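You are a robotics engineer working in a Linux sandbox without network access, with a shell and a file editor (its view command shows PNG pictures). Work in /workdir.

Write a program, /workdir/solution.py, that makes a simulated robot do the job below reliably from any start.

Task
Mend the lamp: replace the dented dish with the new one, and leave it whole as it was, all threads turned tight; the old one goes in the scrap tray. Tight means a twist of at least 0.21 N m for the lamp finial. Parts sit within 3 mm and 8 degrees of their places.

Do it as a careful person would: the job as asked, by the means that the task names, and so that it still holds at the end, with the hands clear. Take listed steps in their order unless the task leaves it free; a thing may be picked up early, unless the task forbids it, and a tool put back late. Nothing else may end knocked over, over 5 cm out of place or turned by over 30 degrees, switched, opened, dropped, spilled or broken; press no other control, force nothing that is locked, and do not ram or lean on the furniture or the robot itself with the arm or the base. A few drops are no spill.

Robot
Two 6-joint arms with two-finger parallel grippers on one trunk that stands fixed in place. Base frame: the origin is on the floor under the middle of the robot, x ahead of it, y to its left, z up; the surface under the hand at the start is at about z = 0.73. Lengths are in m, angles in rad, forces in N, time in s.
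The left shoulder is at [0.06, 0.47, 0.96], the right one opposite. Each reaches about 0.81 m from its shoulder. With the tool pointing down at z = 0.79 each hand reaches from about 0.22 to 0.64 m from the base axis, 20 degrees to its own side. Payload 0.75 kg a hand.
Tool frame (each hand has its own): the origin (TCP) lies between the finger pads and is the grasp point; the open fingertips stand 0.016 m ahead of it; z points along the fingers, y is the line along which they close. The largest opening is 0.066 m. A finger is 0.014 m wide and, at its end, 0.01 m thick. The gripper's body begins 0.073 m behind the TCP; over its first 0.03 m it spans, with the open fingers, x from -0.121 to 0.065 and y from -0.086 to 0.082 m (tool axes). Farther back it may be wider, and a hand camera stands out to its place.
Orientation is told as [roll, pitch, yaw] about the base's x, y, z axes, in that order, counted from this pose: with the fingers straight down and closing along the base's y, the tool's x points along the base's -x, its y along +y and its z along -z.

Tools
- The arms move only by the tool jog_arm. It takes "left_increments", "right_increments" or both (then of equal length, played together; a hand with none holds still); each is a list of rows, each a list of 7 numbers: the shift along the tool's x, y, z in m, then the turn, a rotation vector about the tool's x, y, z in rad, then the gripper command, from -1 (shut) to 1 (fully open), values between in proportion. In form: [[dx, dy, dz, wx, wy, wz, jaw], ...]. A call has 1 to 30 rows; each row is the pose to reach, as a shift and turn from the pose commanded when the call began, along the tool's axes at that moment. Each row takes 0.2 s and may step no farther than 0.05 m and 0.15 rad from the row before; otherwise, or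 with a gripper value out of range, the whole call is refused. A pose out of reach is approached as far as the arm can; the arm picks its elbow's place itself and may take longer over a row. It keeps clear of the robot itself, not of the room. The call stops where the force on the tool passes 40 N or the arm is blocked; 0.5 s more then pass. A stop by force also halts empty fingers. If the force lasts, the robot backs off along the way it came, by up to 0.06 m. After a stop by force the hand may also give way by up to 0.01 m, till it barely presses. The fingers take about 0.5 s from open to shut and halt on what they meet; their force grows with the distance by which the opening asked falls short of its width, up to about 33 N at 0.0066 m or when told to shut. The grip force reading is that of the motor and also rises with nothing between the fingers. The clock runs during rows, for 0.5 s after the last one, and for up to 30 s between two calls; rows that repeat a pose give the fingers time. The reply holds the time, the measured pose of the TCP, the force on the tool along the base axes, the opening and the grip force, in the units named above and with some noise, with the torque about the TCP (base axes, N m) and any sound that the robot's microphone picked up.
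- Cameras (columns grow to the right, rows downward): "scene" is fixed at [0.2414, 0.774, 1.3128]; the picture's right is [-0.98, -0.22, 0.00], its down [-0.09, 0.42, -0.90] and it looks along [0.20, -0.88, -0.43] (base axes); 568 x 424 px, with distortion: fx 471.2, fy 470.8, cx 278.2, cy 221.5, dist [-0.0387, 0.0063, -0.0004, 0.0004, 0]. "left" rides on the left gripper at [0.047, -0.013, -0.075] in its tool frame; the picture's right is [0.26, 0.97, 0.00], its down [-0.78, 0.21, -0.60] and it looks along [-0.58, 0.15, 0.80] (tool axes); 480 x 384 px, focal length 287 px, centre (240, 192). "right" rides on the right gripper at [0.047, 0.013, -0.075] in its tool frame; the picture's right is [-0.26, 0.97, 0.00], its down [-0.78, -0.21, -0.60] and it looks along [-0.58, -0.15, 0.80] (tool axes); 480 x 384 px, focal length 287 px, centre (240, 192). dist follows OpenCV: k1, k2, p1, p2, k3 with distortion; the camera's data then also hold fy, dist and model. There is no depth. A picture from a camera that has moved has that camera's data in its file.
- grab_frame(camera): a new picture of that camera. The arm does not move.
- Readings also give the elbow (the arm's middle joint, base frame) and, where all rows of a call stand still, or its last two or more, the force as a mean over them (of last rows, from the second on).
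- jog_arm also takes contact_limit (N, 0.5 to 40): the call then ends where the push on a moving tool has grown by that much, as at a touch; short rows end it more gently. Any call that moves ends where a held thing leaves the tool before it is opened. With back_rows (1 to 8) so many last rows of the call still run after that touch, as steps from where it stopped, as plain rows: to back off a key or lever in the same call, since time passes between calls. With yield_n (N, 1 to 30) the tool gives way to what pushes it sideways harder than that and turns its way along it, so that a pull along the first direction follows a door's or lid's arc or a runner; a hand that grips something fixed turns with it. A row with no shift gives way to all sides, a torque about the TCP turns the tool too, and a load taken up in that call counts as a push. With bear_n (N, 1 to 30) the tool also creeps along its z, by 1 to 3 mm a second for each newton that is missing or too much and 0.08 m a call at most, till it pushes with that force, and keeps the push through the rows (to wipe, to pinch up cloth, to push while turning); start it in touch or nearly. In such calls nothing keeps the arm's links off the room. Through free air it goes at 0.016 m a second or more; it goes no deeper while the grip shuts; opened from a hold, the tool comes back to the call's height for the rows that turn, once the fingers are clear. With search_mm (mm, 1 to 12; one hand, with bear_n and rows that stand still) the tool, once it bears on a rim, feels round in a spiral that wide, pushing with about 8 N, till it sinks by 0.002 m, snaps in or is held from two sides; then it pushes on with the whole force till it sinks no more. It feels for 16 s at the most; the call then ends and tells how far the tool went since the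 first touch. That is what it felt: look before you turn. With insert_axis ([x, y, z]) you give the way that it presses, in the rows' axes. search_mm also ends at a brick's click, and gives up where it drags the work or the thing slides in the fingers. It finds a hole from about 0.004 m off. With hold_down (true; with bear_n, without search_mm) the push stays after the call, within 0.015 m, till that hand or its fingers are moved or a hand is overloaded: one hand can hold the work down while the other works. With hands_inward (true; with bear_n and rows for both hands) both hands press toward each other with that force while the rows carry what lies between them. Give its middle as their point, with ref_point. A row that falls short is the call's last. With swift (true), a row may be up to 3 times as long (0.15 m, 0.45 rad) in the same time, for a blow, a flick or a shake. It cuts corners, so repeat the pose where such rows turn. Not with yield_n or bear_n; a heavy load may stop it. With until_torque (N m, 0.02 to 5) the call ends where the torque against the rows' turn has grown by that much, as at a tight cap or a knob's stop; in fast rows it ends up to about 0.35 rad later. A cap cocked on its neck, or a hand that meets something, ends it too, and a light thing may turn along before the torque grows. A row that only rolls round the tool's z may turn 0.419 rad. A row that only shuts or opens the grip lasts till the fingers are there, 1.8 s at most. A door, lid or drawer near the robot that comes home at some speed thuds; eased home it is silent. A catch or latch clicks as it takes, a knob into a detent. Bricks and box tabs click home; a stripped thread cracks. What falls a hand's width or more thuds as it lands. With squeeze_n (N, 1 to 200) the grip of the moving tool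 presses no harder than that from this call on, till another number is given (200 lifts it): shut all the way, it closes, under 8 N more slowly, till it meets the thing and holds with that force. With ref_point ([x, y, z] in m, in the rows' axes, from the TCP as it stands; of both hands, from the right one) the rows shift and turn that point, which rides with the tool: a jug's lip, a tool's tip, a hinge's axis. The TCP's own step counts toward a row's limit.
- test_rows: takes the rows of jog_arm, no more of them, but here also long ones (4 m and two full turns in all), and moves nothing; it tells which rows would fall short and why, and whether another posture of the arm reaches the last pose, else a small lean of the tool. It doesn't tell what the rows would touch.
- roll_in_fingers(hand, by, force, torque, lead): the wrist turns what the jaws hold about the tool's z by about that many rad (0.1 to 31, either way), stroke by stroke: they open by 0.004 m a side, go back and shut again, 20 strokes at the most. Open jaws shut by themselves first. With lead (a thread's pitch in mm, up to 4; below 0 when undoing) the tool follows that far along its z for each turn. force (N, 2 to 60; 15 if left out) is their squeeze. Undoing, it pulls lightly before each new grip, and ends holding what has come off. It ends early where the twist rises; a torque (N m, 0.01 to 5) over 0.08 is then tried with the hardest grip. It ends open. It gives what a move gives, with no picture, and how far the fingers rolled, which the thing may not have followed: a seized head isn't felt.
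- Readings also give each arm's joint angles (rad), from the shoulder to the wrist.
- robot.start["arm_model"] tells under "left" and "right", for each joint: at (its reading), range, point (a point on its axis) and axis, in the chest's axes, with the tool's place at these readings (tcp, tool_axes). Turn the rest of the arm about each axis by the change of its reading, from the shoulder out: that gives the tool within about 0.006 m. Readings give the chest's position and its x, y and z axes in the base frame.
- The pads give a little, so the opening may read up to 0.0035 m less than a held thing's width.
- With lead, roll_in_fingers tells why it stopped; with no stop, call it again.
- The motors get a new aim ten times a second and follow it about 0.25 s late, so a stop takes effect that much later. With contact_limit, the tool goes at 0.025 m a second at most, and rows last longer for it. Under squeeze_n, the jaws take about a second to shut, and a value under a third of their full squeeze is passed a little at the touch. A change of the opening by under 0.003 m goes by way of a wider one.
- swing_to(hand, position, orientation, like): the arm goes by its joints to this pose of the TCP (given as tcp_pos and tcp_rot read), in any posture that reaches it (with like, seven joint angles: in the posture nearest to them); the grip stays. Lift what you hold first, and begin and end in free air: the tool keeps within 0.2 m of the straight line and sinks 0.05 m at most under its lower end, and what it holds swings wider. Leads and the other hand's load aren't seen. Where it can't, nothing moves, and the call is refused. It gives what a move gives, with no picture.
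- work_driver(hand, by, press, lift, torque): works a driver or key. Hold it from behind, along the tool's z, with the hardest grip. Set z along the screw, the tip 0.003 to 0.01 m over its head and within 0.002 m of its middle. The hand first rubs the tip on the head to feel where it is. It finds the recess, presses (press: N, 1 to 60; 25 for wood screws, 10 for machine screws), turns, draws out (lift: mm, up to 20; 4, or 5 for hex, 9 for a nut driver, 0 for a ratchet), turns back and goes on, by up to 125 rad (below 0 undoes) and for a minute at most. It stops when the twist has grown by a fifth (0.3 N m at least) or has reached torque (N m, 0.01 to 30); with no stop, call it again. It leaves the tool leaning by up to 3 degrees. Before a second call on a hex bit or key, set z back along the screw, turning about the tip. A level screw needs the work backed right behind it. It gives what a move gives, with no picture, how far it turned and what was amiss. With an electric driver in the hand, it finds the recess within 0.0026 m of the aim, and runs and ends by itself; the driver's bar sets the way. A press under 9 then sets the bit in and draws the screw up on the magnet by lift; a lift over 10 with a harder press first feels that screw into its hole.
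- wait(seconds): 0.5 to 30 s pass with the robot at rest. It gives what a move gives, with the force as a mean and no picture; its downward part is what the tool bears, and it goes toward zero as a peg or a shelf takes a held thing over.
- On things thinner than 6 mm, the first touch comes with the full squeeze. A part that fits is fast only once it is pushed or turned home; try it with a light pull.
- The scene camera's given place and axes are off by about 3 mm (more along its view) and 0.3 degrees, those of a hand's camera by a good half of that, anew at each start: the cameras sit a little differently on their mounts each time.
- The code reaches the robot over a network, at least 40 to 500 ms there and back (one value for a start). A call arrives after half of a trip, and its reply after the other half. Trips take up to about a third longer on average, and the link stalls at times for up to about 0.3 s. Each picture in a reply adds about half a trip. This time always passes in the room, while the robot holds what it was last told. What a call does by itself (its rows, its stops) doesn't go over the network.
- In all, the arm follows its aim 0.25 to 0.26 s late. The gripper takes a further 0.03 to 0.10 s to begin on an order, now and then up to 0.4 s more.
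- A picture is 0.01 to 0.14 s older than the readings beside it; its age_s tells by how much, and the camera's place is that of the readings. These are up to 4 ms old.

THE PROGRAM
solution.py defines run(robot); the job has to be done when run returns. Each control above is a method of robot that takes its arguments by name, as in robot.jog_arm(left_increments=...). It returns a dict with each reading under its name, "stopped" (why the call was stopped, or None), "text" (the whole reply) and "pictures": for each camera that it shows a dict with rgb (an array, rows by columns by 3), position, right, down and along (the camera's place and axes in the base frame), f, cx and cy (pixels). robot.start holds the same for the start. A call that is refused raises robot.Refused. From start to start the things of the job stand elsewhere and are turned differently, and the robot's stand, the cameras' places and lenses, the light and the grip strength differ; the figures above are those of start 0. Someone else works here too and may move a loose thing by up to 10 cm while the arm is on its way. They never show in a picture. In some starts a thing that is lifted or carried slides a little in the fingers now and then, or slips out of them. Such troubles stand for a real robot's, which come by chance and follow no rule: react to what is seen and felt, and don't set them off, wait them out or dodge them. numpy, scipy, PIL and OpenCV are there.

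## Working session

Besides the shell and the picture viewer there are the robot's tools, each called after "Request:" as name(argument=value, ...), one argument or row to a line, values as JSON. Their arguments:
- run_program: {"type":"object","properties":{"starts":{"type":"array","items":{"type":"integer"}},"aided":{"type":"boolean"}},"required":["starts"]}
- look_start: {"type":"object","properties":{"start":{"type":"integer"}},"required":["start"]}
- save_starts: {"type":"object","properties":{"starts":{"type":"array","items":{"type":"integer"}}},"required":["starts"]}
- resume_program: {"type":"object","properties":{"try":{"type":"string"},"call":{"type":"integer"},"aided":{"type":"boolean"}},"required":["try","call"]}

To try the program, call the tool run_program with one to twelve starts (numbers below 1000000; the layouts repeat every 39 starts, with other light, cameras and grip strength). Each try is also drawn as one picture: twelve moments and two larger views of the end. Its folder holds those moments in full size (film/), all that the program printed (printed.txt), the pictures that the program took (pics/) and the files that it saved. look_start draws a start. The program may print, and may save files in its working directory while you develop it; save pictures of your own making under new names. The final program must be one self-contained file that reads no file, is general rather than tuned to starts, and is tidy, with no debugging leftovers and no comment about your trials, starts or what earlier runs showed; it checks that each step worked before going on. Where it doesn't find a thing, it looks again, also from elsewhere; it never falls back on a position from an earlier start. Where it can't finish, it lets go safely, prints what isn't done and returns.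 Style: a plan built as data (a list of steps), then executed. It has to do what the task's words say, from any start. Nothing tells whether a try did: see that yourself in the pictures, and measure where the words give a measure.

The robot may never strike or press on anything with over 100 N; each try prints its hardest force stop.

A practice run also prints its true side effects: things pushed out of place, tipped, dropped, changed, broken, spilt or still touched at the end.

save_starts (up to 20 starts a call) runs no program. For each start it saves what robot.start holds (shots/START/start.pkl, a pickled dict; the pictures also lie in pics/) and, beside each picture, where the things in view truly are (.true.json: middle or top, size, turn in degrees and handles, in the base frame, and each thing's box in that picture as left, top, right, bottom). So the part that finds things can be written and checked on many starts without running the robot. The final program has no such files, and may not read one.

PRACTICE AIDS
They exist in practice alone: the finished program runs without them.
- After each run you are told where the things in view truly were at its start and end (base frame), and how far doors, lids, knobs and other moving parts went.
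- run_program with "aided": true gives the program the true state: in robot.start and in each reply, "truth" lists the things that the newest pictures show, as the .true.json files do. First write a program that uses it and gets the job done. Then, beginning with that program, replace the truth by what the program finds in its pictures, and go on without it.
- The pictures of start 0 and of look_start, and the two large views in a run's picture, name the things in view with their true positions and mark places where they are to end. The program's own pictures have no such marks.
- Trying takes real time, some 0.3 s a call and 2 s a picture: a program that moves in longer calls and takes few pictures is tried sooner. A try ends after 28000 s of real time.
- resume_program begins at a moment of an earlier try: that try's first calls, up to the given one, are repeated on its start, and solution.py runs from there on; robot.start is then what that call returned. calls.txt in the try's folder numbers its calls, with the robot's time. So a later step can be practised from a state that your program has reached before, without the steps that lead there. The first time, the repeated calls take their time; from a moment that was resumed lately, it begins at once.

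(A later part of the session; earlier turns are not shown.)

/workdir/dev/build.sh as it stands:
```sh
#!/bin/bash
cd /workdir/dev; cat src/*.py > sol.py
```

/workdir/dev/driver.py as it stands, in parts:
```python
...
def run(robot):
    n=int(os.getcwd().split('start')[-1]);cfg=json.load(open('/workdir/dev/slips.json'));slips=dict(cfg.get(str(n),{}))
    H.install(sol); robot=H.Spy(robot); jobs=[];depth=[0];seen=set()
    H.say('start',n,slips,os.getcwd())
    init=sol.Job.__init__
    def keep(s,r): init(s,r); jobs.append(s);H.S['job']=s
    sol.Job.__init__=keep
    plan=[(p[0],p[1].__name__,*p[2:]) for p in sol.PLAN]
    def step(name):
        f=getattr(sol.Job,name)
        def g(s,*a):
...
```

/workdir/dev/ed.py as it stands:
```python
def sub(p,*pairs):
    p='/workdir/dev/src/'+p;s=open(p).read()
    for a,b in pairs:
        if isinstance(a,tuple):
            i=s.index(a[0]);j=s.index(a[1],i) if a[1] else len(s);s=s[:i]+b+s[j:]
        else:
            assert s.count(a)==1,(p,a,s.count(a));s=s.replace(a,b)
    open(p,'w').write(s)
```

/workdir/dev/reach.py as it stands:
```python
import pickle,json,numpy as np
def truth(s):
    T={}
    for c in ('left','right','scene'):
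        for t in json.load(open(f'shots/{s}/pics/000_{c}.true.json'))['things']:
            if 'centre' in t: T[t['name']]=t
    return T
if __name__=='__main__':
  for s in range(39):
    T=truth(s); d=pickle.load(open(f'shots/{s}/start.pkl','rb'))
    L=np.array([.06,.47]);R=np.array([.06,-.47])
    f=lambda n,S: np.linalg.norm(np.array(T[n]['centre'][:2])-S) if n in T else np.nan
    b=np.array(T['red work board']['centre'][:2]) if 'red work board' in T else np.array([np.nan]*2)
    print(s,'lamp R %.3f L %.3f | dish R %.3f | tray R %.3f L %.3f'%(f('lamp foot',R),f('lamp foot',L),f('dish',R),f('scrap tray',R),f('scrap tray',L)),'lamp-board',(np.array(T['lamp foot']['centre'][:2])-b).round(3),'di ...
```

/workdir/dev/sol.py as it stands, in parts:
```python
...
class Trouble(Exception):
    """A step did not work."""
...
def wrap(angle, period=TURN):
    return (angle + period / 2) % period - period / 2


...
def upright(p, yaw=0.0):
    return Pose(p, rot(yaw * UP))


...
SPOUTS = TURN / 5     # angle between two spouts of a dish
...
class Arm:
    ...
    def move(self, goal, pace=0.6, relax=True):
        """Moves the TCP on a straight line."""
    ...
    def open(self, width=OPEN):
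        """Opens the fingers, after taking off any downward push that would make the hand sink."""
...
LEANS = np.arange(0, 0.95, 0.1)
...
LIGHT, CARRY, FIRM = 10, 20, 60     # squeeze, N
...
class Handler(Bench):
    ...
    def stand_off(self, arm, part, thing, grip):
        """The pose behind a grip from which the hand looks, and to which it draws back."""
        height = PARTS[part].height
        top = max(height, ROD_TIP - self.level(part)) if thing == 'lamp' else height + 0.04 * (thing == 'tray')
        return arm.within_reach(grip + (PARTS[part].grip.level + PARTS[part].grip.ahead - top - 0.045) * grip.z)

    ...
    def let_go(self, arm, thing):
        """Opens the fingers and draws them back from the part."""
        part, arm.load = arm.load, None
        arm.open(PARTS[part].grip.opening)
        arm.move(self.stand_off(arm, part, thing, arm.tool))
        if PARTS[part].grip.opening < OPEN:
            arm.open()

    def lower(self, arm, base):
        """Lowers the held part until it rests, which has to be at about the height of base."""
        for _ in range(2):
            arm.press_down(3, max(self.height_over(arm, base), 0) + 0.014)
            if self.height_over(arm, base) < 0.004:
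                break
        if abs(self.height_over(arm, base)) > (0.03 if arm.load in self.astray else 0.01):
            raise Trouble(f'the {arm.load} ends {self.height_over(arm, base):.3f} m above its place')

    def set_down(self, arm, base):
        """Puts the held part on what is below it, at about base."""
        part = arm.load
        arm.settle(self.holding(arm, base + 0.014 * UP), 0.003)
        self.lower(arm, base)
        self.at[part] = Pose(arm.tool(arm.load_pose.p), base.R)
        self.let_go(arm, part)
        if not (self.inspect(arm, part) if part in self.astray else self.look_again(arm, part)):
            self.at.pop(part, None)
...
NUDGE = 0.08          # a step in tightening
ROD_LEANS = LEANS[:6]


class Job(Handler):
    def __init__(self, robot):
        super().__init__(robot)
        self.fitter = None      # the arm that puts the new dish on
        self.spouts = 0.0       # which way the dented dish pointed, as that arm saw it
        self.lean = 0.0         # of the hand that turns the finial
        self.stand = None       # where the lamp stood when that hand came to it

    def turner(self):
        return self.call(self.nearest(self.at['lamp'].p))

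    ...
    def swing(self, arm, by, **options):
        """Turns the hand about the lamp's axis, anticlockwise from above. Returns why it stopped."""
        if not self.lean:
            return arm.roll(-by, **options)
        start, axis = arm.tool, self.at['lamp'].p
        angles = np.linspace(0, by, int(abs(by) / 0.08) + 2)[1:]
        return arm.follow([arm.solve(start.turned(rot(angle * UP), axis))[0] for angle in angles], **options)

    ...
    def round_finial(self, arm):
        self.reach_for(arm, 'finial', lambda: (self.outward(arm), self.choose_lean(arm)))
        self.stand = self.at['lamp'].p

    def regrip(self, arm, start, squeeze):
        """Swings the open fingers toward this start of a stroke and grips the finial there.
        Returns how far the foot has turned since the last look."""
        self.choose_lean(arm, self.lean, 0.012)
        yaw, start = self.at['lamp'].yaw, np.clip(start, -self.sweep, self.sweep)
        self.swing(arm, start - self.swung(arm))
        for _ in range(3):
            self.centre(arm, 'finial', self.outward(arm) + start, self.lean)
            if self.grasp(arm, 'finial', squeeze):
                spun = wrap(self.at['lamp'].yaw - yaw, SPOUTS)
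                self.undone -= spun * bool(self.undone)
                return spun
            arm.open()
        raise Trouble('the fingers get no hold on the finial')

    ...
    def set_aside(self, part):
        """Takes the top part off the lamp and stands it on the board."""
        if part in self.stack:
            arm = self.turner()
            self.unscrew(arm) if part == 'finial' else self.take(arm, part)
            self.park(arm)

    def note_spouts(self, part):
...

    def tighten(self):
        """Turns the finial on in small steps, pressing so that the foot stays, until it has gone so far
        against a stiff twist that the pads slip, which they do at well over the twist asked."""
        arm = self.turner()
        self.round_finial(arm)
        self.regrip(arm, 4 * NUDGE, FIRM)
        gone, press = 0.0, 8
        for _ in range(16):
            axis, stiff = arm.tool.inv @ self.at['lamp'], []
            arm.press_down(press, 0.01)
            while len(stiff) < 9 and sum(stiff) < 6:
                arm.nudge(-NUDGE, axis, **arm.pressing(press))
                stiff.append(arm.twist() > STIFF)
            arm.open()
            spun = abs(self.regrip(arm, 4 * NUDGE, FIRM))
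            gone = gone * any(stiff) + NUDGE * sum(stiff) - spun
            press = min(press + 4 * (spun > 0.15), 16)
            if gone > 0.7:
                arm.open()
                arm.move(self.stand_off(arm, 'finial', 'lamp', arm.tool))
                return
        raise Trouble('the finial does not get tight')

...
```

```bash
cd /workdir/dev; PYTHONPATH=. python - <<'EOF'
from ed import sub
sub('g_steps.py',
 ("ROD_LEANS = LEANS[:6]\n","ASKEW = 0.35          # a lamp that has been dragged farther round than this is turned back\nROD_LEANS = LEANS[:6]\n"),
 ("        self.stand = None       # where the lamp stood when that hand came to it\n","        self.stand = None       # where the lamp stood when that hand came to it\n        self.pointed = []       # which way the lamp pointed at each of that hand's grips\n"),
 ("""                spun = wrap(self.at['lamp'].yaw - yaw, SPOUTS)
""","""                self.pointed.append(self.at['lamp'].yaw)
                spun = wrap(self.pointed[-1] - yaw, SPOUTS)
"""),
 ("    def tighten(self):\n","    def pull_tight(self, arm):\n"),
 ("""        arm = self.turner()
        self.round_finial(arm)
        self.regrip(arm, 4 * NUDGE, FIRM)
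""","""        self.regrip(arm, 4 * NUDGE, FIRM)
"""),
 ("""                arm.open()
                arm.move(self.stand_off(arm, 'finial', 'lamp', arm.tool))
                return
        raise Trouble('the finial does not get tight')
""",'''                arm.open()
                return
        raise Trouble('the finial does not get tight')

    def tighten(self):
        """Tightens the finial. A lamp that the strokes have dragged askew is then turned back by it,
        and the finial is tightened once more."""
        arm = self.turner()
        self.round_finial(arm)
        self.pull_tight(arm)
        dragged = np.clip(wrap(np.diff(self.pointed), SPOUTS).sum(), -0.55, 0.55)
        if abs(dragged) > ASKEW:
            self.regrip(arm, dragged / 2, FIRM)
            self.swing(arm, -dragged)
            self.at['lamp'] @= upright([0, 0, 0], -dragged)
            arm.open()
            self.pull_tight(arm)
        arm.move(self.stand_off(arm, 'finial', 'lamp', arm.tool))
'''))
EOF
cd ..; bash dev/build.sh; awk 'length>120' dev/sol.py; python -m pyflakes dev/sol.py; (OMP_NUM_THREADS=1 python dev/mock.py 2 30 13 > /tmp/m1.txt 2>&1 &); OMP_NUM_THREADS=1 python dev/mock.py 24 11 0; sleep 20; cat /tmp/m1.txt
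```

```text
24 ok t=557 calls=214 pics=61 cpu=37 fin:l0.00 ^2 [0.24 0.22 gap 61] col:l0.00 ^50 [0.45 0.18 gap 52] sho:l0.00 ^10 [0.24 0.33 gap 33] den:l0.00 ^10 [0.36 0.31 gap -132] new:r0.20 ^14 sho:l0.10 ^2 col:l0.00 ^43 fin:l0.00 ^0
11 ok t=1002 calls=344 pics=94 cpu=37 fin:l0.24 ^10 [0.32 0.25 gap 56] col:l0.20 ^10 [0.32 0.15 gap 57] sho:l0.20 ^44 [0.31 -0.08 gap 101] den:l0.20 ^34 [0.47 0.23 gap -132] new:r0.50 ^10 sho:l0.20 ^0 col:l0.20 ^4 fin:l0.24 ^14
0 ok t=513 calls=201 pics=61 cpu=33 fin:r0.00 ^10 [0.43 -0.31 gap 116] col:r0.00 ^50 [0.54 -0.36 gap 82] sho:r0.00 ^10 [0.38 -0.42 gap 79] den:l0.70 ^10 [0.51 0.16 gap -132] new:r0.10 ^10 sho:r0.00 ^2 col:r0.00 ^43 fin:r0.00 ^0
2 ok t=527 calls=204 pics=61 cpu=34 fin:l0.00 ^48 [0.46 0.18 gap 70] col:l0.00 ^9 [0.43 0.05 gap 56] sho:l0.00 ^10 [0.23 0.27 gap 34] den:l0.00 ^35 [0.35 0.31 gap -132] new:r0.50 ^10 sho:l0.00 ^1 col:l0.00 ^9 fin:l0.00 ^0
30 ok t=549 calls=207 pics=61 cpu=41 fin:l0.00 ^3 [0.32 0.25 gap 52] col:l0.00 ^51 [0.54 0.12 gap 45] sho:l0.00 ^10 [0.32 0.19 gap 30] den:l0.00 ^35 [0.47 0.25 gap -132] new:r0.30 ^4 sho:l0.00 ^2 col:l0.10 ^0 fin:l0.00 ^3
13 ok t=523 calls=202 pics=61 cpu=47 fin:r0.00 ^10 [0.41 -0.39 gap 80] col:r0.00 ^10 [0.29 -0.38 gap 82] sho:r0.00 ^10 [0.24 -0.19 gap 68] den:l0.40 ^10 [0.37 0.15 gap -132] new:r0.00 ^0 sho:r0.20 ^5 col:r0.00 ^4 fin:r0.00 ^3
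python3.13: No module named pyflakes
```

```bash
cd /workdir; (OMP_NUM_THREADS=1 python dev/mock.py 1 3 4 5 6 7 8 9 10 12 14 15 16 17 18 19 > /tmp/m1.txt 2>&1 &); OMP_NUM_THREADS=1 python dev/mock.py 20 21 22 23 25 26 27 28 29 31 32 33 34 35 36 37 38 > /tmp/m2.txt 2>&1; cut -c1-60 /tmp/m1.txt /tmp/m2.txt
```

```text
Still running in the background as job /tmp/bash_jobs.1000/d34689eb5aad (pid 7761).
```

```bash
cd /workdir; sleep 15; cut -c1-250 /tmp/m1.txt /tmp/m2.txt | sed 's/\[[^]]*\]//g' | cut -c1-170
```

```text
1 ok t=1015 calls=344 pics=94 cpu=42 fin:l0.12 ^10  col:l0.10 ^10  sho:l0.10 ^10  den:l0.10 ^10  new:r0.40 ^4 sho:l0.20 ^3 col:l0.10 ^0 fin:l0.12 ^16
3 ok t=532 calls=206 pics=61 cpu=37 fin:r0.00 ^10  col:r0.00 ^50  sho:r0.00 ^46  den:l0.50 ^10  new:r0.00 ^26 sho:r0.00 ^0 col:r0.10 ^42 fin:r0.00 ^1
4 ok t=508 calls=200 pics=61 cpu=33 fin:r0.00 ^48  col:r0.00 ^51  sho:r0.00 ^46  den:l0.30 ^10  new:r0.00 ^10 sho:r0.00 ^0 col:r0.00 ^3 fin:r0.00 ^2
5 ok t=513 calls=202 pics=61 cpu=36 fin:r0.00 ^9  col:r0.00 ^10  sho:r0.00 ^10  den:r0.40 ^33  new:r0.00 ^2 sho:r0.10 ^10 col:r0.00 ^9 fin:r0.00 ^2
6 ok t=524 calls=204 pics=61 cpu=38 fin:r0.00 ^48  col:r0.00 ^10  sho:r0.00 ^46  den:l0.30 ^10  new:r0.00 ^10 sho:r0.00 ^37 col:r0.00 ^4 fin:r0.00 ^0
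7 ok t=962 calls=332 pics=94 cpu=40 fin:r0.12 ^10  col:r0.10 ^10  sho:r0.10 ^10  den:l0.40 ^10  new:r0.10 ^13 sho:r0.10 ^3 col:r0.10 ^4 fin:r0.12 ^4
8 ok t=995 calls=340 pics=94 cpu=45 fin:r0.12 ^10  col:r0.10 ^10  sho:r0.10 ^10  den:l0.90 ^31  new:r0.10 ^26 sho:r0.20 ^3 col:r0.20 ^4 fin:r0.12 ^4
9 ok t=524 calls=203 pics=61 cpu=32 fin:r0.00 ^9  col:r0.00 ^51  sho:r0.00 ^10  den:l0.70 ^10  new:r0.00 ^10 sho:r0.00 ^2 col:r0.00 ^43 fin:r0.00 ^2
10 ok t=548 calls=209 pics=61 cpu=32 fin:r0.00 ^48  col:r0.00 ^50  sho:r0.00 ^45  den:l0.60 ^32  new:r0.00 ^14 sho:r0.40 ^0 col:r0.00 ^42 fin:r0.00 ^44
12 ok t=540 calls=205 pics=61 cpu=37 fin:r0.00 ^10  col:r0.00 ^10  sho:r0.00 ^10  den:l0.80 ^10  new:r0.00 ^27 sho:r0.00 ^4 col:r0.00 ^8 fin:r0.00 ^3
14 ok t=518 calls=202 pics=61 cpu=31 fin:r0.00 ^9  col:r0.00 ^51  sho:r0.00 ^10  den:l0.90 ^31  new:r0.00 ^9 sho:r0.00 ^2 col:r0.00 ^10 fin:r0.00 ^2
15 ok t=515 calls=201 pics=61 cpu=33 fin:r0.00 ^48  col:r0.00 ^10  sho:r0.00 ^10  den:l0.30 ^10  new:r0.00 ^10 sho:r0.00 ^3 col:r0.00 ^42 fin:r0.00 ^2
16 ok t=968 calls=334 pics=94 cpu=32 fin:r0.36 ^10  col:r0.30 ^10  sho:r0.30 ^10  den:l0.20 ^10  new:r0.30 ^10 sho:r0.30 ^4 col:r0.30 ^2 fin:r0.36 ^0
17 ok t=976 calls=340 pics=94 cpu=34 fin:l0.16 ^10  col:l0.10 ^10  sho:l0.10 ^10  den:l0.10 ^10  new:l0.60 ^10 sho:l0.10 ^4 col:l0.10 ^4 fin:l0.16 ^1
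18 ok t=958 calls=332 pics=94 cpu=30 fin:r0.20 ^47  col:r0.20 ^10  sho:r0.20 ^44  den:l0.10 ^10  new:r0.20 ^3 sho:r0.20 ^0 col:r0.20 ^3 fin:r0.20 ^3
19 ok t=987 calls=338 pics=94 cpu=43 fin:r0.12 ^10  col:r0.10 ^10  sho:r0.10 ^10  den:l0.30 ^10  new:r0.10 ^4 sho:r0.10 ^4 col:r0.10 ^0 fin:r0.12 ^0
20 ok t=521 calls=204 pics=61 cpu=48 fin:r0.00 ^10  col:r0.00 ^10  sho:r0.00 ^10  den:l0.70 ^10  new:r0.00 ^10 sho:r0.00 ^3 col:r0.30 ^16 fin:r0.00 ^2
21 ok t=562 calls=211 pics=61 cpu=40 fin:r0.00 ^10  col:r0.00 ^50  sho:r0.00 ^9  den:l0.80 ^31  new:r0.00 ^27 sho:r0.00 ^0 col:r0.20 ^42 fin:r0.00 ^2
22 ok t=993 calls=345 pics=99 cpu=41 fin:r0.28 ^10  col:r0.20 ^10  sho:r0.20 ^10  den:r0.20 ^10  den:l0.00  new:r0.20 ^4 sho:r0.20 ^3 col:r0.20 ^4 fin:r0.
23 ok t=518 calls=200 pics=61 cpu=40 fin:r0.00 ^10  col:r0.00 ^10  sho:r0.00 ^10  den:l0.30 ^10  new:r0.00 ^12 sho:r0.00 ^2 col:r0.00 ^2 fin:r0.00 ^2
25 ok t=975 calls=336 pics=94 cpu=40 fin:r0.12 ^47  col:r0.10 ^10  sho:r0.10 ^10  den:l0.10 ^10  new:r0.10 ^10 sho:r0.10 ^0 col:r0.10 ^3 fin:r0.12 ^3
26 ok t=531 calls=204 pics=61 cpu=44 fin:r0.00 ^48  col:r0.00 ^10  sho:r0.00 ^46  den:l0.10 ^10  new:r0.00 ^11 sho:r0.00 ^10 col:r0.00 ^1 fin:r0.00 ^0
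27 ok t=559 calls=211 pics=61 cpu=38 fin:r0.00 ^48  col:r0.00 ^50  sho:r0.00 ^46  den:l0.70 ^31  new:r0.00 ^10 sho:r0.00 ^0 col:r0.00 ^2 fin:r0.00 ^2
28 ok t=968 calls=334 pics=94 cpu=32 fin:r0.28 ^47  col:r0.20 ^10  sho:r0.20 ^10  den:l0.70 ^10  new:r0.20 ^4 sho:r0.20 ^3 col:r0.20 ^3 fin:r0.28 ^3
29 ok t=542 calls=207 pics=61 cpu=35 fin:l0.00 ^10  col:l0.00 ^10  sho:l0.00 ^45  den:l0.00 ^35  new:r0.40 ^3 sho:l0.00 ^0 col:l0.00 ^4 fin:l0.00 ^3
31 ok t=975 calls=335 pics=94 cpu=40 fin:l0.24 ^10  col:l0.20 ^10  sho:l0.20 ^44  den:l0.20 ^34  new:r0.50 ^10 sho:l0.50 ^0 col:l0.20 ^15 fin:l0.24 ^3
32 no truth 'scrap tray'
33 ok t=536 calls=204 pics=61 cpu=37 fin:r0.00 ^48  col:r0.00 ^51  sho:r0.00 ^45  den:r0.60 ^32  new:r0.00 ^2 sho:r0.10 ^10 col:r0.00 ^42 fin:r0.00 ^43
34 ok t=553 calls=207 pics=61 cpu=38 fin:l0.00 ^48  col:l0.00 ^10  sho:l0.00 ^46  den:l0.00 ^10  new:r0.10 ^11 sho:l0.00 ^10 col:l0.10 ^10 fin:l0.00 ^0
35 ok t=569 calls=219 pics=66 cpu=38 fin:r0.00 ^10  col:r0.00 ^51  sho:r0.00 ^10  den:r0.00 ^10  den:l0.00  new:r0.00 ^10 sho:r0.00 ^1 col:r0.00 ^0 fin:r0.
36 ok t=955 calls=332 pics=94 cpu=38 fin:r0.16 ^10  col:r0.20 ^50  sho:r0.20 ^9  den:l0.20 ^34  new:r0.20 ^26 sho:r0.20 ^10 col:r0.20 ^0 fin:r0.16 ^4
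37 no truth 'scrap tray'
38 ok t=967 calls=332 pics=94 cpu=40 fin:r0.20 ^10  col:r0.20 ^10  sho:r0.20 ^10  den:l0.60 ^10  new:r0.20 ^3 sho:r0.20 ^3 col:r0.20 ^3 fin:r0.20 ^10
```

```bash
cd /workdir; echo '{"169": {"4":0.22}, "183": {"5":0.45}, "189": {"4":0.2}, "163": {"4":0.18}, "143": {"4":0.24}, "190": {"5":0.35}}' > dev/slips.json; sed -i 's/^    H.install(sol); robot/    sol.ASKEW=0.03\n    H.install(sol); robot/' dev/driver.py; cp dev/driver.py solution.py; head -9 solution.py
```

```text
import sys,os,traceback,pickle,json; sys.path.insert(0,'/workdir/dev')
import numpy as np
import harness as H, sol
def run(robot):
    n=int(os.getcwd().split('start')[-1]);cfg=json.load(open('/workdir/dev/slips.json'));slips=dict(cfg.get(str(n),{}))
    sol.ASKEW=0.03
    H.install(sol); robot=H.Spy(robot); jobs=[];depth=[0];seen=set()
    H.say('start',n,slips,os.getcwd())
    init=sol.Job.__init__
```

Request:
run_program(
  starts=[169,158,186,168,172,167,143,183,189,190],
  aided=true,
)

```text
start 169: the program ran to its end; ended at 1134 s after 492 calls; force stops 0; side effects: none; picture: runs/039_start169/film.png
truly, at the start (base frame, m): lamp foot middle [0.398, -0.054, 0.847], turned -149.0 degrees; long stem middle [0.398, -0.054, 0.818], turned -149.0 degrees; dish middle [0.369, -0.245, 0.765], turned 149.0 degrees; short stem middle [0.398, -0.054, 0.905], turned -149.0 degrees; lotus collar middle [0.398, -0.054, 0.932], turned -149.0 degrees; lamp finial middle [0.398, -0.054, 0.967], turned -149.0 degrees; dented dish middle [0.398, -0.054, 0.867], turned -149.0 degrees; scrap tray top [0.367, 0.149, 0.749], turned -90.0 degrees; scrap tray middle [0.367, 0.149, 0.757], turned -90.0 degrees; red work board middle [0.352, -0.126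, 0.737], turned -90.0 degrees
truly, at the end (base frame, m): lamp foot middle [0.4, -0.053, 0.847], turned -152.0 degrees; long stem middle [0.4, -0.053, 0.818], turned -152.0 degrees; dish middle [0.401, -0.053, 0.867], turned -78.0 degrees; short stem middle [0.401, -0.053, 0.905], turned -153.0 degrees; lotus collar middle [0.4, -0.053, 0.932], turned -154.0 degrees; lamp finial middle [0.4, -0.053, 0.967], turned 0.0 degrees; dented dish middle [0.367, 0.142, 0.769], turned -104.0 degrees; scrap tray top [0.367, 0.149, 0.749], turned -90.0 degrees; red work board middle [0.352, -0.126, 0.737], turned -90.0 degrees; scrap tray middle [0.367, 0.149, 0.757], turned -90.0 degrees; leaflet middle [0.68, -0.122, 0.863], turned -91.0 degrees
161 Could not lay the dented dish in the tray: the dented dish slipped out of the fingers
492 The lamp is mended.

start 158: the program ran to its end; ended at 879 s after 382 calls; force stops 0; side effects: none; picture: runs/039_start158/film.png
truly, at the start (base frame, m): lamp foot middle [0.306, 0.107, 0.847], turned -101.0 degrees; long stem middle [0.306, 0.107, 0.818], turned -101.0 degrees; dish middle [0.395, -0.204, 0.765], turned 179.0 degrees; short stem middle [0.306, 0.107, 0.905], turned -101.0 degrees; lotus collar middle [0.306, 0.107, 0.932], turned -101.0 degrees; lamp finial middle [0.306, 0.107, 0.967], turned -101.0 degrees; dented dish middle [0.306, 0.107, 0.867], turned -101.0 degrees; scrap tray top [0.356, 0.31, 0.749], turned -89.0 degrees; red work board middle [0.343, 0.034, 0.737], turned -89.0 degrees; scrap tray middle [0.356, 0.31, 0.757], turned -89.0 degrees
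truly, at the end (base frame, m): lamp foot middle [0.307, 0.106, 0.847], turned -101.0 degrees; long stem middle [0.307, 0.106, 0.818], turned -101.0 degrees; dish middle [0.308, 0.106, 0.867], turned -28.0 degrees; short stem middle [0.308, 0.106, 0.905], turned -114.0 degrees; lotus collar middle [0.308, 0.106, 0.932], turned -102.0 degrees; lamp finial middle [0.307, 0.106, 0.967], turned -18.0 degrees; dented dish middle [0.354, 0.313, 0.769], turned -80.0 degrees; scrap tray top [0.356, 0.309, 0.749], turned -89.0 degrees; red work board middle [0.343, 0.034, 0.737], turned -89.0 degrees; scrap tray middle [0.356, 0.309, 0.757], turned -89.0 degrees
382 The lamp is mended.

start 186: the program ran to its end; ended at 932 s after 427 calls; force stops 0; side effects: none; picture: runs/039_start186/film.png
truly, at the start (base frame, m): lamp foot middle [0.376, 0.037, 0.847], turned -40.0 degrees; long stem middle [0.376, 0.037, 0.818], turned -40.0 degrees; dish middle [0.385, -0.293, 0.765], turned 7.0 degrees; short stem middle [0.376, 0.037, 0.905], turned -40.0 degrees; lotus collar middle [0.376, 0.037, 0.932], turned -40.0 degrees; lamp finial middle [0.376, 0.037, 0.967], turned -40.0 degrees; dented dish middle [0.376, 0.037, 0.867], turned -40.0 degrees; scrap tray top [0.469, 0.246, 0.749], turned -90.0 degrees; red work board middle [0.456, -0.029, 0.737], turned -90.0 degrees; scrap tray middle [0.469, 0.246, 0.757], turned -90.0 degrees
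truly, at the end (base frame, m): lamp foot middle [0.383, 0.037, 0.847], turned -47.0 degrees; long stem middle [0.383, 0.036, 0.818], turned -47.0 degrees; dish middle [0.383, 0.037, 0.867], turned 167.0 degrees; short stem middle [0.383, 0.036, 0.905], turned -48.0 degrees; lotus collar middle [0.383, 0.036, 0.932], turned -49.0 degrees; lamp finial middle [0.383, 0.037, 0.967], turned 132.0 degrees; dented dish middle [0.467, 0.245, 0.769], turned -15.0 degrees; scrap tray top [0.469, 0.246, 0.749], turned -90.0 degrees; red work board middle [0.456, -0.029, 0.737], turned -90.0 degrees; scrap tray middle [0.469, 0.246, 0.757], turned -90.0 degrees
427 The lamp is mended.

start 168: the program ran to its end; ended at 975 s after 468 calls; force stops 0; side effects: none; picture: runs/039_start168/film.png
truly, at the start (base frame, m): lamp foot middle [0.452, -0.11, 0.847], turned -138.0 degrees; long stem middle [0.452, -0.11, 0.818], turned -138.0 degrees; dish middle [0.476, -0.331, 0.765], turned 8.0 degrees; short stem middle [0.452, -0.11, 0.905], turned -138.0 degrees; lotus collar middle [0.452, -0.11, 0.932], turned -138.0 degrees; lamp finial middle [0.452, -0.11, 0.967], turned -138.0 degrees; dented dish middle [0.452, -0.11, 0.867], turned -138.0 degrees; scrap tray top [0.467, 0.099, 0.749], turned -90.0 degrees; red work board middle [0.452, -0.176, 0.737], turned -90.0 degrees; scrap tray middle [0.467, 0.099, 0.757], turned -90.0 degrees
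truly, at the end (base frame, m): lamp foot middle [0.46, -0.095, 0.847], turned -152.0 degrees; long stem middle [0.46, -0.095, 0.818], turned -153.0 degrees; dish middle [0.46, -0.094, 0.867], turned 136.0 degrees; short stem middle [0.46, -0.094, 0.905], turned -154.0 degrees; lotus collar middle [0.46, -0.094, 0.932], turned -155.0 degrees; lamp finial middle [0.46, -0.095, 0.967], turned 7.0 degrees; dented dish middle [0.467, 0.096, 0.769], turned 165.0 degrees; scrap tray top [0.467, 0.099, 0.749], turned -90.0 degrees; red work board middle [0.452, -0.176, 0.737], turned -90.0 degrees; scrap tray middle [0.467, 0.099, 0.757], turned -90.0 degrees; leaflet middle [0.764, -0.121, 0.863], turned -88.0 degrees
468 The lamp is mended.

start 172: the program ran to its end; ended at 1698 s after 866 calls; force stops 0; side effects: none; picture: runs/039_start172/film.png
truly, at the start (base frame, m): lamp foot middle [0.409, 0.009, 0.847], turned -107.0 degrees; long stem middle [0.409, 0.009, 0.818], turned -107.0 degrees; dish middle [0.32, -0.141, 0.765], turned -21.0 degrees; short stem middle [0.409, 0.009, 0.905], turned -107.0 degrees; lotus collar middle [0.409, 0.009, 0.932], turned -107.0 degrees; lamp finial middle [0.409, 0.009, 0.967], turned -107.0 degrees; dented dish middle [0.409, 0.009, 0.867], turned -107.0 degrees; scrap tray top [0.419, 0.208, 0.749], turned -90.0 degrees; red work board middle [0.403, -0.067, 0.737], turned -90.0 degrees; scrap tray middle [0.419, 0.208, 0.757], turned -90.0 degrees
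truly, at the end (base frame, m): lamp foot middle [0.412, 0.024, 0.847], turned -125.0 degrees; dish middle [0.412, 0.024, 0.867], turned -126.0 degrees; short stem middle [0.412, 0.024, 0.905], turned -125.0 degrees; lotus collar middle [0.412, 0.024, 0.932], turned -124.0 degrees; lamp finial middle [0.412, 0.024, 0.967], turned -59.0 degrees; dented dish middle [0.415, 0.206, 0.769], turned -78.0 degrees; scrap tray middle [0.42, 0.209, 0.757], turned -90.0 degrees; red work board middle [0.404, -0.066, 0.737], turned -90.0 degrees
866 The lamp is mended.

start 167: the program ran to its end; ended at 1692 s after 811 calls; force stops 0; side effects: none; picture: runs/039_start167/film.png
truly, at the start (base frame, m): lamp foot middle [0.439, 0.04, 0.847], turned -101.0 degrees; long stem middle [0.439, 0.04, 0.818], turned -101.0 degrees; dish middle [0.463, -0.27, 0.765], turned 41.0 degrees; short stem middle [0.439, 0.04, 0.905], turned -101.0 degrees; lotus collar middle [0.439, 0.04, 0.932], turned -101.0 degrees; lamp finial middle [0.439, 0.04, 0.967], turned -101.0 degrees; dented dish middle [0.439, 0.04, 0.867], turned -101.0 degrees; scrap tray top [0.468, 0.231, 0.749], turned -90.0 degrees; red work board middle [0.453, -0.044, 0.737], turned -90.0 degrees; scrap tray middle [0.468, 0.231, 0.757], turned -90.0 degrees
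truly, at the end (base frame, m): lamp foot middle [0.45, 0.033, 0.847], turned -109.0 degrees; long stem middle [0.45, 0.033, 0.818], turned -109.0 degrees; dish middle [0.45, 0.033, 0.867], turned 179.0 degrees; short stem middle [0.45, 0.033, 0.905], turned 143.0 degrees; lotus collar middle [0.45, 0.033, 0.932], turned -112.0 degrees; lamp finial middle [0.45, 0.033, 0.967], turned -45.0 degrees; dented dish middle [0.467, 0.231, 0.769], turned -75.0 degrees; scrap tray top [0.469, 0.231, 0.749], turned -90.0 degrees; scrap tray middle [0.469, 0.231, 0.757], turned -90.0 degrees; red work board middle [0.453, -0.044, 0.737], turned -90.0 degrees
811 The lamp is mended.

start 143: the program ran to its end; ended at 1485 s after 634 calls; force stops 0; side effects: none; picture: runs/039_start143/film.png
truly, at the start (base frame, m): lamp foot middle [0.347, -0.012, 0.847], turned -121.0 degrees; long stem middle [0.347, -0.012, 0.818], turned -121.0 degrees; dish middle [0.429, -0.298, 0.765], turned -112.0 degrees; short stem middle [0.347, -0.012, 0.905], turned -121.0 degrees; lotus collar middle [0.347, -0.012, 0.932], turned -121.0 degrees; lamp finial middle [0.347, -0.012, 0.967], turned -121.0 degrees; dented dish middle [0.347, -0.012, 0.867], turned -121.0 degrees; scrap tray top [0.461, 0.253, 0.749], turned -89.0 degrees; red work board middle [0.451, -0.022, 0.737], turned -89.0 degrees; scrap tray middle [0.461, 0.253, 0.757], turned -89.0 degrees
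truly, at the end (base frame, m): lamp foot middle [0.35, 0.001, 0.847], turned -125.0 degrees; dish middle [0.351, 0.001, 0.867], turned 20.0 degrees; short stem middle [0.351, 0.001, 0.905], turned -126.0 degrees; lotus collar middle [0.351, 0.001, 0.932], turned -126.0 degrees; lamp finial middle [0.35, 0.001, 0.967], turned -78.0 degrees; dented dish middle [0.46, 0.252, 0.769], turned 67.0 degrees; scrap tray top [0.461, 0.254, 0.749], turned -89.0 degrees; red work board middle [0.451, -0.022, 0.737], turned -89.0 degrees; scrap tray middle [0.461, 0.254, 0.757], turned -89.0 degrees
171 Could not lay the dented dish in the tray: the dented dish slipped out of the fingers
634 The lamp is mended.

start 183: the program ran to its end; ended at 1030 s after 481 calls; force stops 0; side effects: none; picture: runs/039_start183/film.png
truly, at the start (base frame, m): lamp foot middle [0.376, -0.12, 0.847], turned -70.0 degrees; long stem middle [0.376, -0.12, 0.818], turned -70.0 degrees; dish middle [0.311, -0.341, 0.765], turned 66.0 degrees; short stem middle [0.376, -0.12, 0.905], turned -70.0 degrees; lotus collar middle [0.376, -0.12, 0.932], turned -70.0 degrees; lamp finial middle [0.376, -0.12, 0.967], turned -70.0 degrees; dented dish middle [0.376, -0.12, 0.867], turned -70.0 degrees; scrap tray top [0.417, 0.199, 0.749], turned -90.0 degrees; scrap tray middle [0.417, 0.199, 0.757], turned -90.0 degrees; red work board middle [0.402, -0.076, 0.737], turned -90.0 degrees; leaflet middle [0.709, -0.144, 0.863], turned -89.0 degrees
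truly, at the end (base frame, m): lamp foot middle [0.383, -0.116, 0.847], turned -78.0 degrees; long stem middle [0.384, -0.115, 0.818], turned -79.0 degrees; dish middle [0.384, -0.116, 0.867], turned -79.0 degrees; short stem middle [0.384, -0.115, 0.905], turned -79.0 degrees; lotus collar middle [0.384, -0.115, 0.932], turned -81.0 degrees; lamp finial middle [0.383, -0.116, 0.967], turned 72.0 degrees; dented dish middle [0.416, 0.195, 0.769], turned -179.0 degrees; scrap tray top [0.417, 0.199, 0.749], turned -90.0 degrees; red work board middle [0.402, -0.076, 0.737], turned -90.0 degrees
211 Could not put on the new dish: the new dish slipped out of the fingers
481 The lamp is mended.

start 189: the program ran to its end; ended at 650 s after 294 calls; force stops 0; side effects: ol dish old was dropped, not set down; picture: runs/039_start189/film.png
truly, at the start (base frame, m): lamp foot middle [0.374, -0.178, 0.847], turned -97.0 degrees; long stem middle [0.374, -0.178, 0.818], turned -97.0 degrees; dish middle [0.361, -0.372, 0.765], turned 115.0 degrees; short stem middle [0.374, -0.178, 0.905], turned -97.0 degrees; lotus collar middle [0.374, -0.178, 0.932], turned -97.0 degrees; lamp finial middle [0.374, -0.178, 0.967], turned -97.0 degrees; dented dish middle [0.374, -0.178, 0.867], turned -97.0 degrees; scrap tray top [0.467, 0.099, 0.749], turned -90.0 degrees; scrap tray middle [0.467, 0.099, 0.757], turned -90.0 degrees; red work board middle [0.452, -0.176, 0.737], turned -90.0 degrees
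truly, at the end (base frame, m): lamp foot middle [0.374, -0.178, 0.847], turned -92.0 degrees; long stem middle [0.374, -0.178, 0.818], turned -91.0 degrees; dish middle [0.361, -0.372, 0.765], turned 115.0 degrees; short stem middle [0.547, -0.202, 0.763], turned -54.0 degrees; lotus collar middle [0.506, -0.431, 0.754], turned -150.0 degrees; lamp finial middle [0.512, -0.314, 0.771], turned -73.0 degrees; dented dish middle [0.537, -0.059, 0.765], turned -76.0 degrees; scrap tray top [0.467, 0.099, 0.749], turned -90.0 degrees
153 Could not lay the dented dish in the tray: the dented dish slipped out of the fingers
178 Could not lay the dented dish in the tray: the part slipped out of the fingers
199 Could not lay the dented dish in the tray: the fingers did not shut on the dented dish
225 Could not lay the dented dish in the tray: the part slipped out of the fingers
246 Could not lay the dented dish in the tray: the part slipped out of the fingers
267 Could not lay the dented dish in the tray: the part slipped out of the fingers
288 Could not lay the dented dish in the tray: the part slipped out of the fingers
294 Not done: lay the dented dish in the tray; put on the new dish; put on the short stem; put on the collar; screw on the finial; tighten the finial; take the hands away and look the lamp over

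start 190: the program ran to its end; ended at 1174 s after 534 calls; force stops 0; side effects: none; picture: runs/039_start190/film.png
truly, at the start (base frame, m): lamp foot middle [0.297, 0.016, 0.847], turned -50.0 degrees; long stem middle [0.297, 0.016, 0.818], turned -50.0 degrees; dish middle [0.363, -0.223, 0.765], turned -163.0 degrees; short stem middle [0.297, 0.016, 0.905], turned -50.0 degrees; lotus collar middle [0.297, 0.016, 0.932], turned -50.0 degrees; lamp finial middle [0.297, 0.016, 0.967], turned -50.0 degrees; dented dish middle [0.297, 0.016, 0.867], turned -50.0 degrees; scrap tray top [0.362, 0.259, 0.749], turned -90.0 degrees; scrap tray middle [0.362, 0.259, 0.757], turned -90.0 degrees; red work board middle [0.349, -0.016, 0.737], turned -90.0 degrees
truly, at the end (base frame, m): lamp foot middle [0.298, 0.015, 0.847], turned -53.0 degrees; long stem middle [0.299, 0.015, 0.818], turned -54.0 degrees; dish middle [0.299, 0.015, 0.867], turned 21.0 degrees; short stem middle [0.298, 0.015, 0.905], turned -53.0 degrees; lotus collar middle [0.298, 0.015, 0.932], turned -8.0 degrees; lamp finial middle [0.298, 0.015, 0.967], turned -137.0 degrees; dented dish middle [0.36, 0.261, 0.769], turned -30.0 degrees; scrap tray top [0.362, 0.259, 0.749], turned -90.0 degrees; red work board middle [0.349, -0.016, 0.737], turned -90.0 degrees; scrap tray middle [0.362, 0.259, 0.757], turned -90.0 degrees
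206 Could not put on the new dish: the new dish slipped out of the fingers
313 Could not screw on the finial: there is no way to put the finial down
534 The lamp is mended.
```

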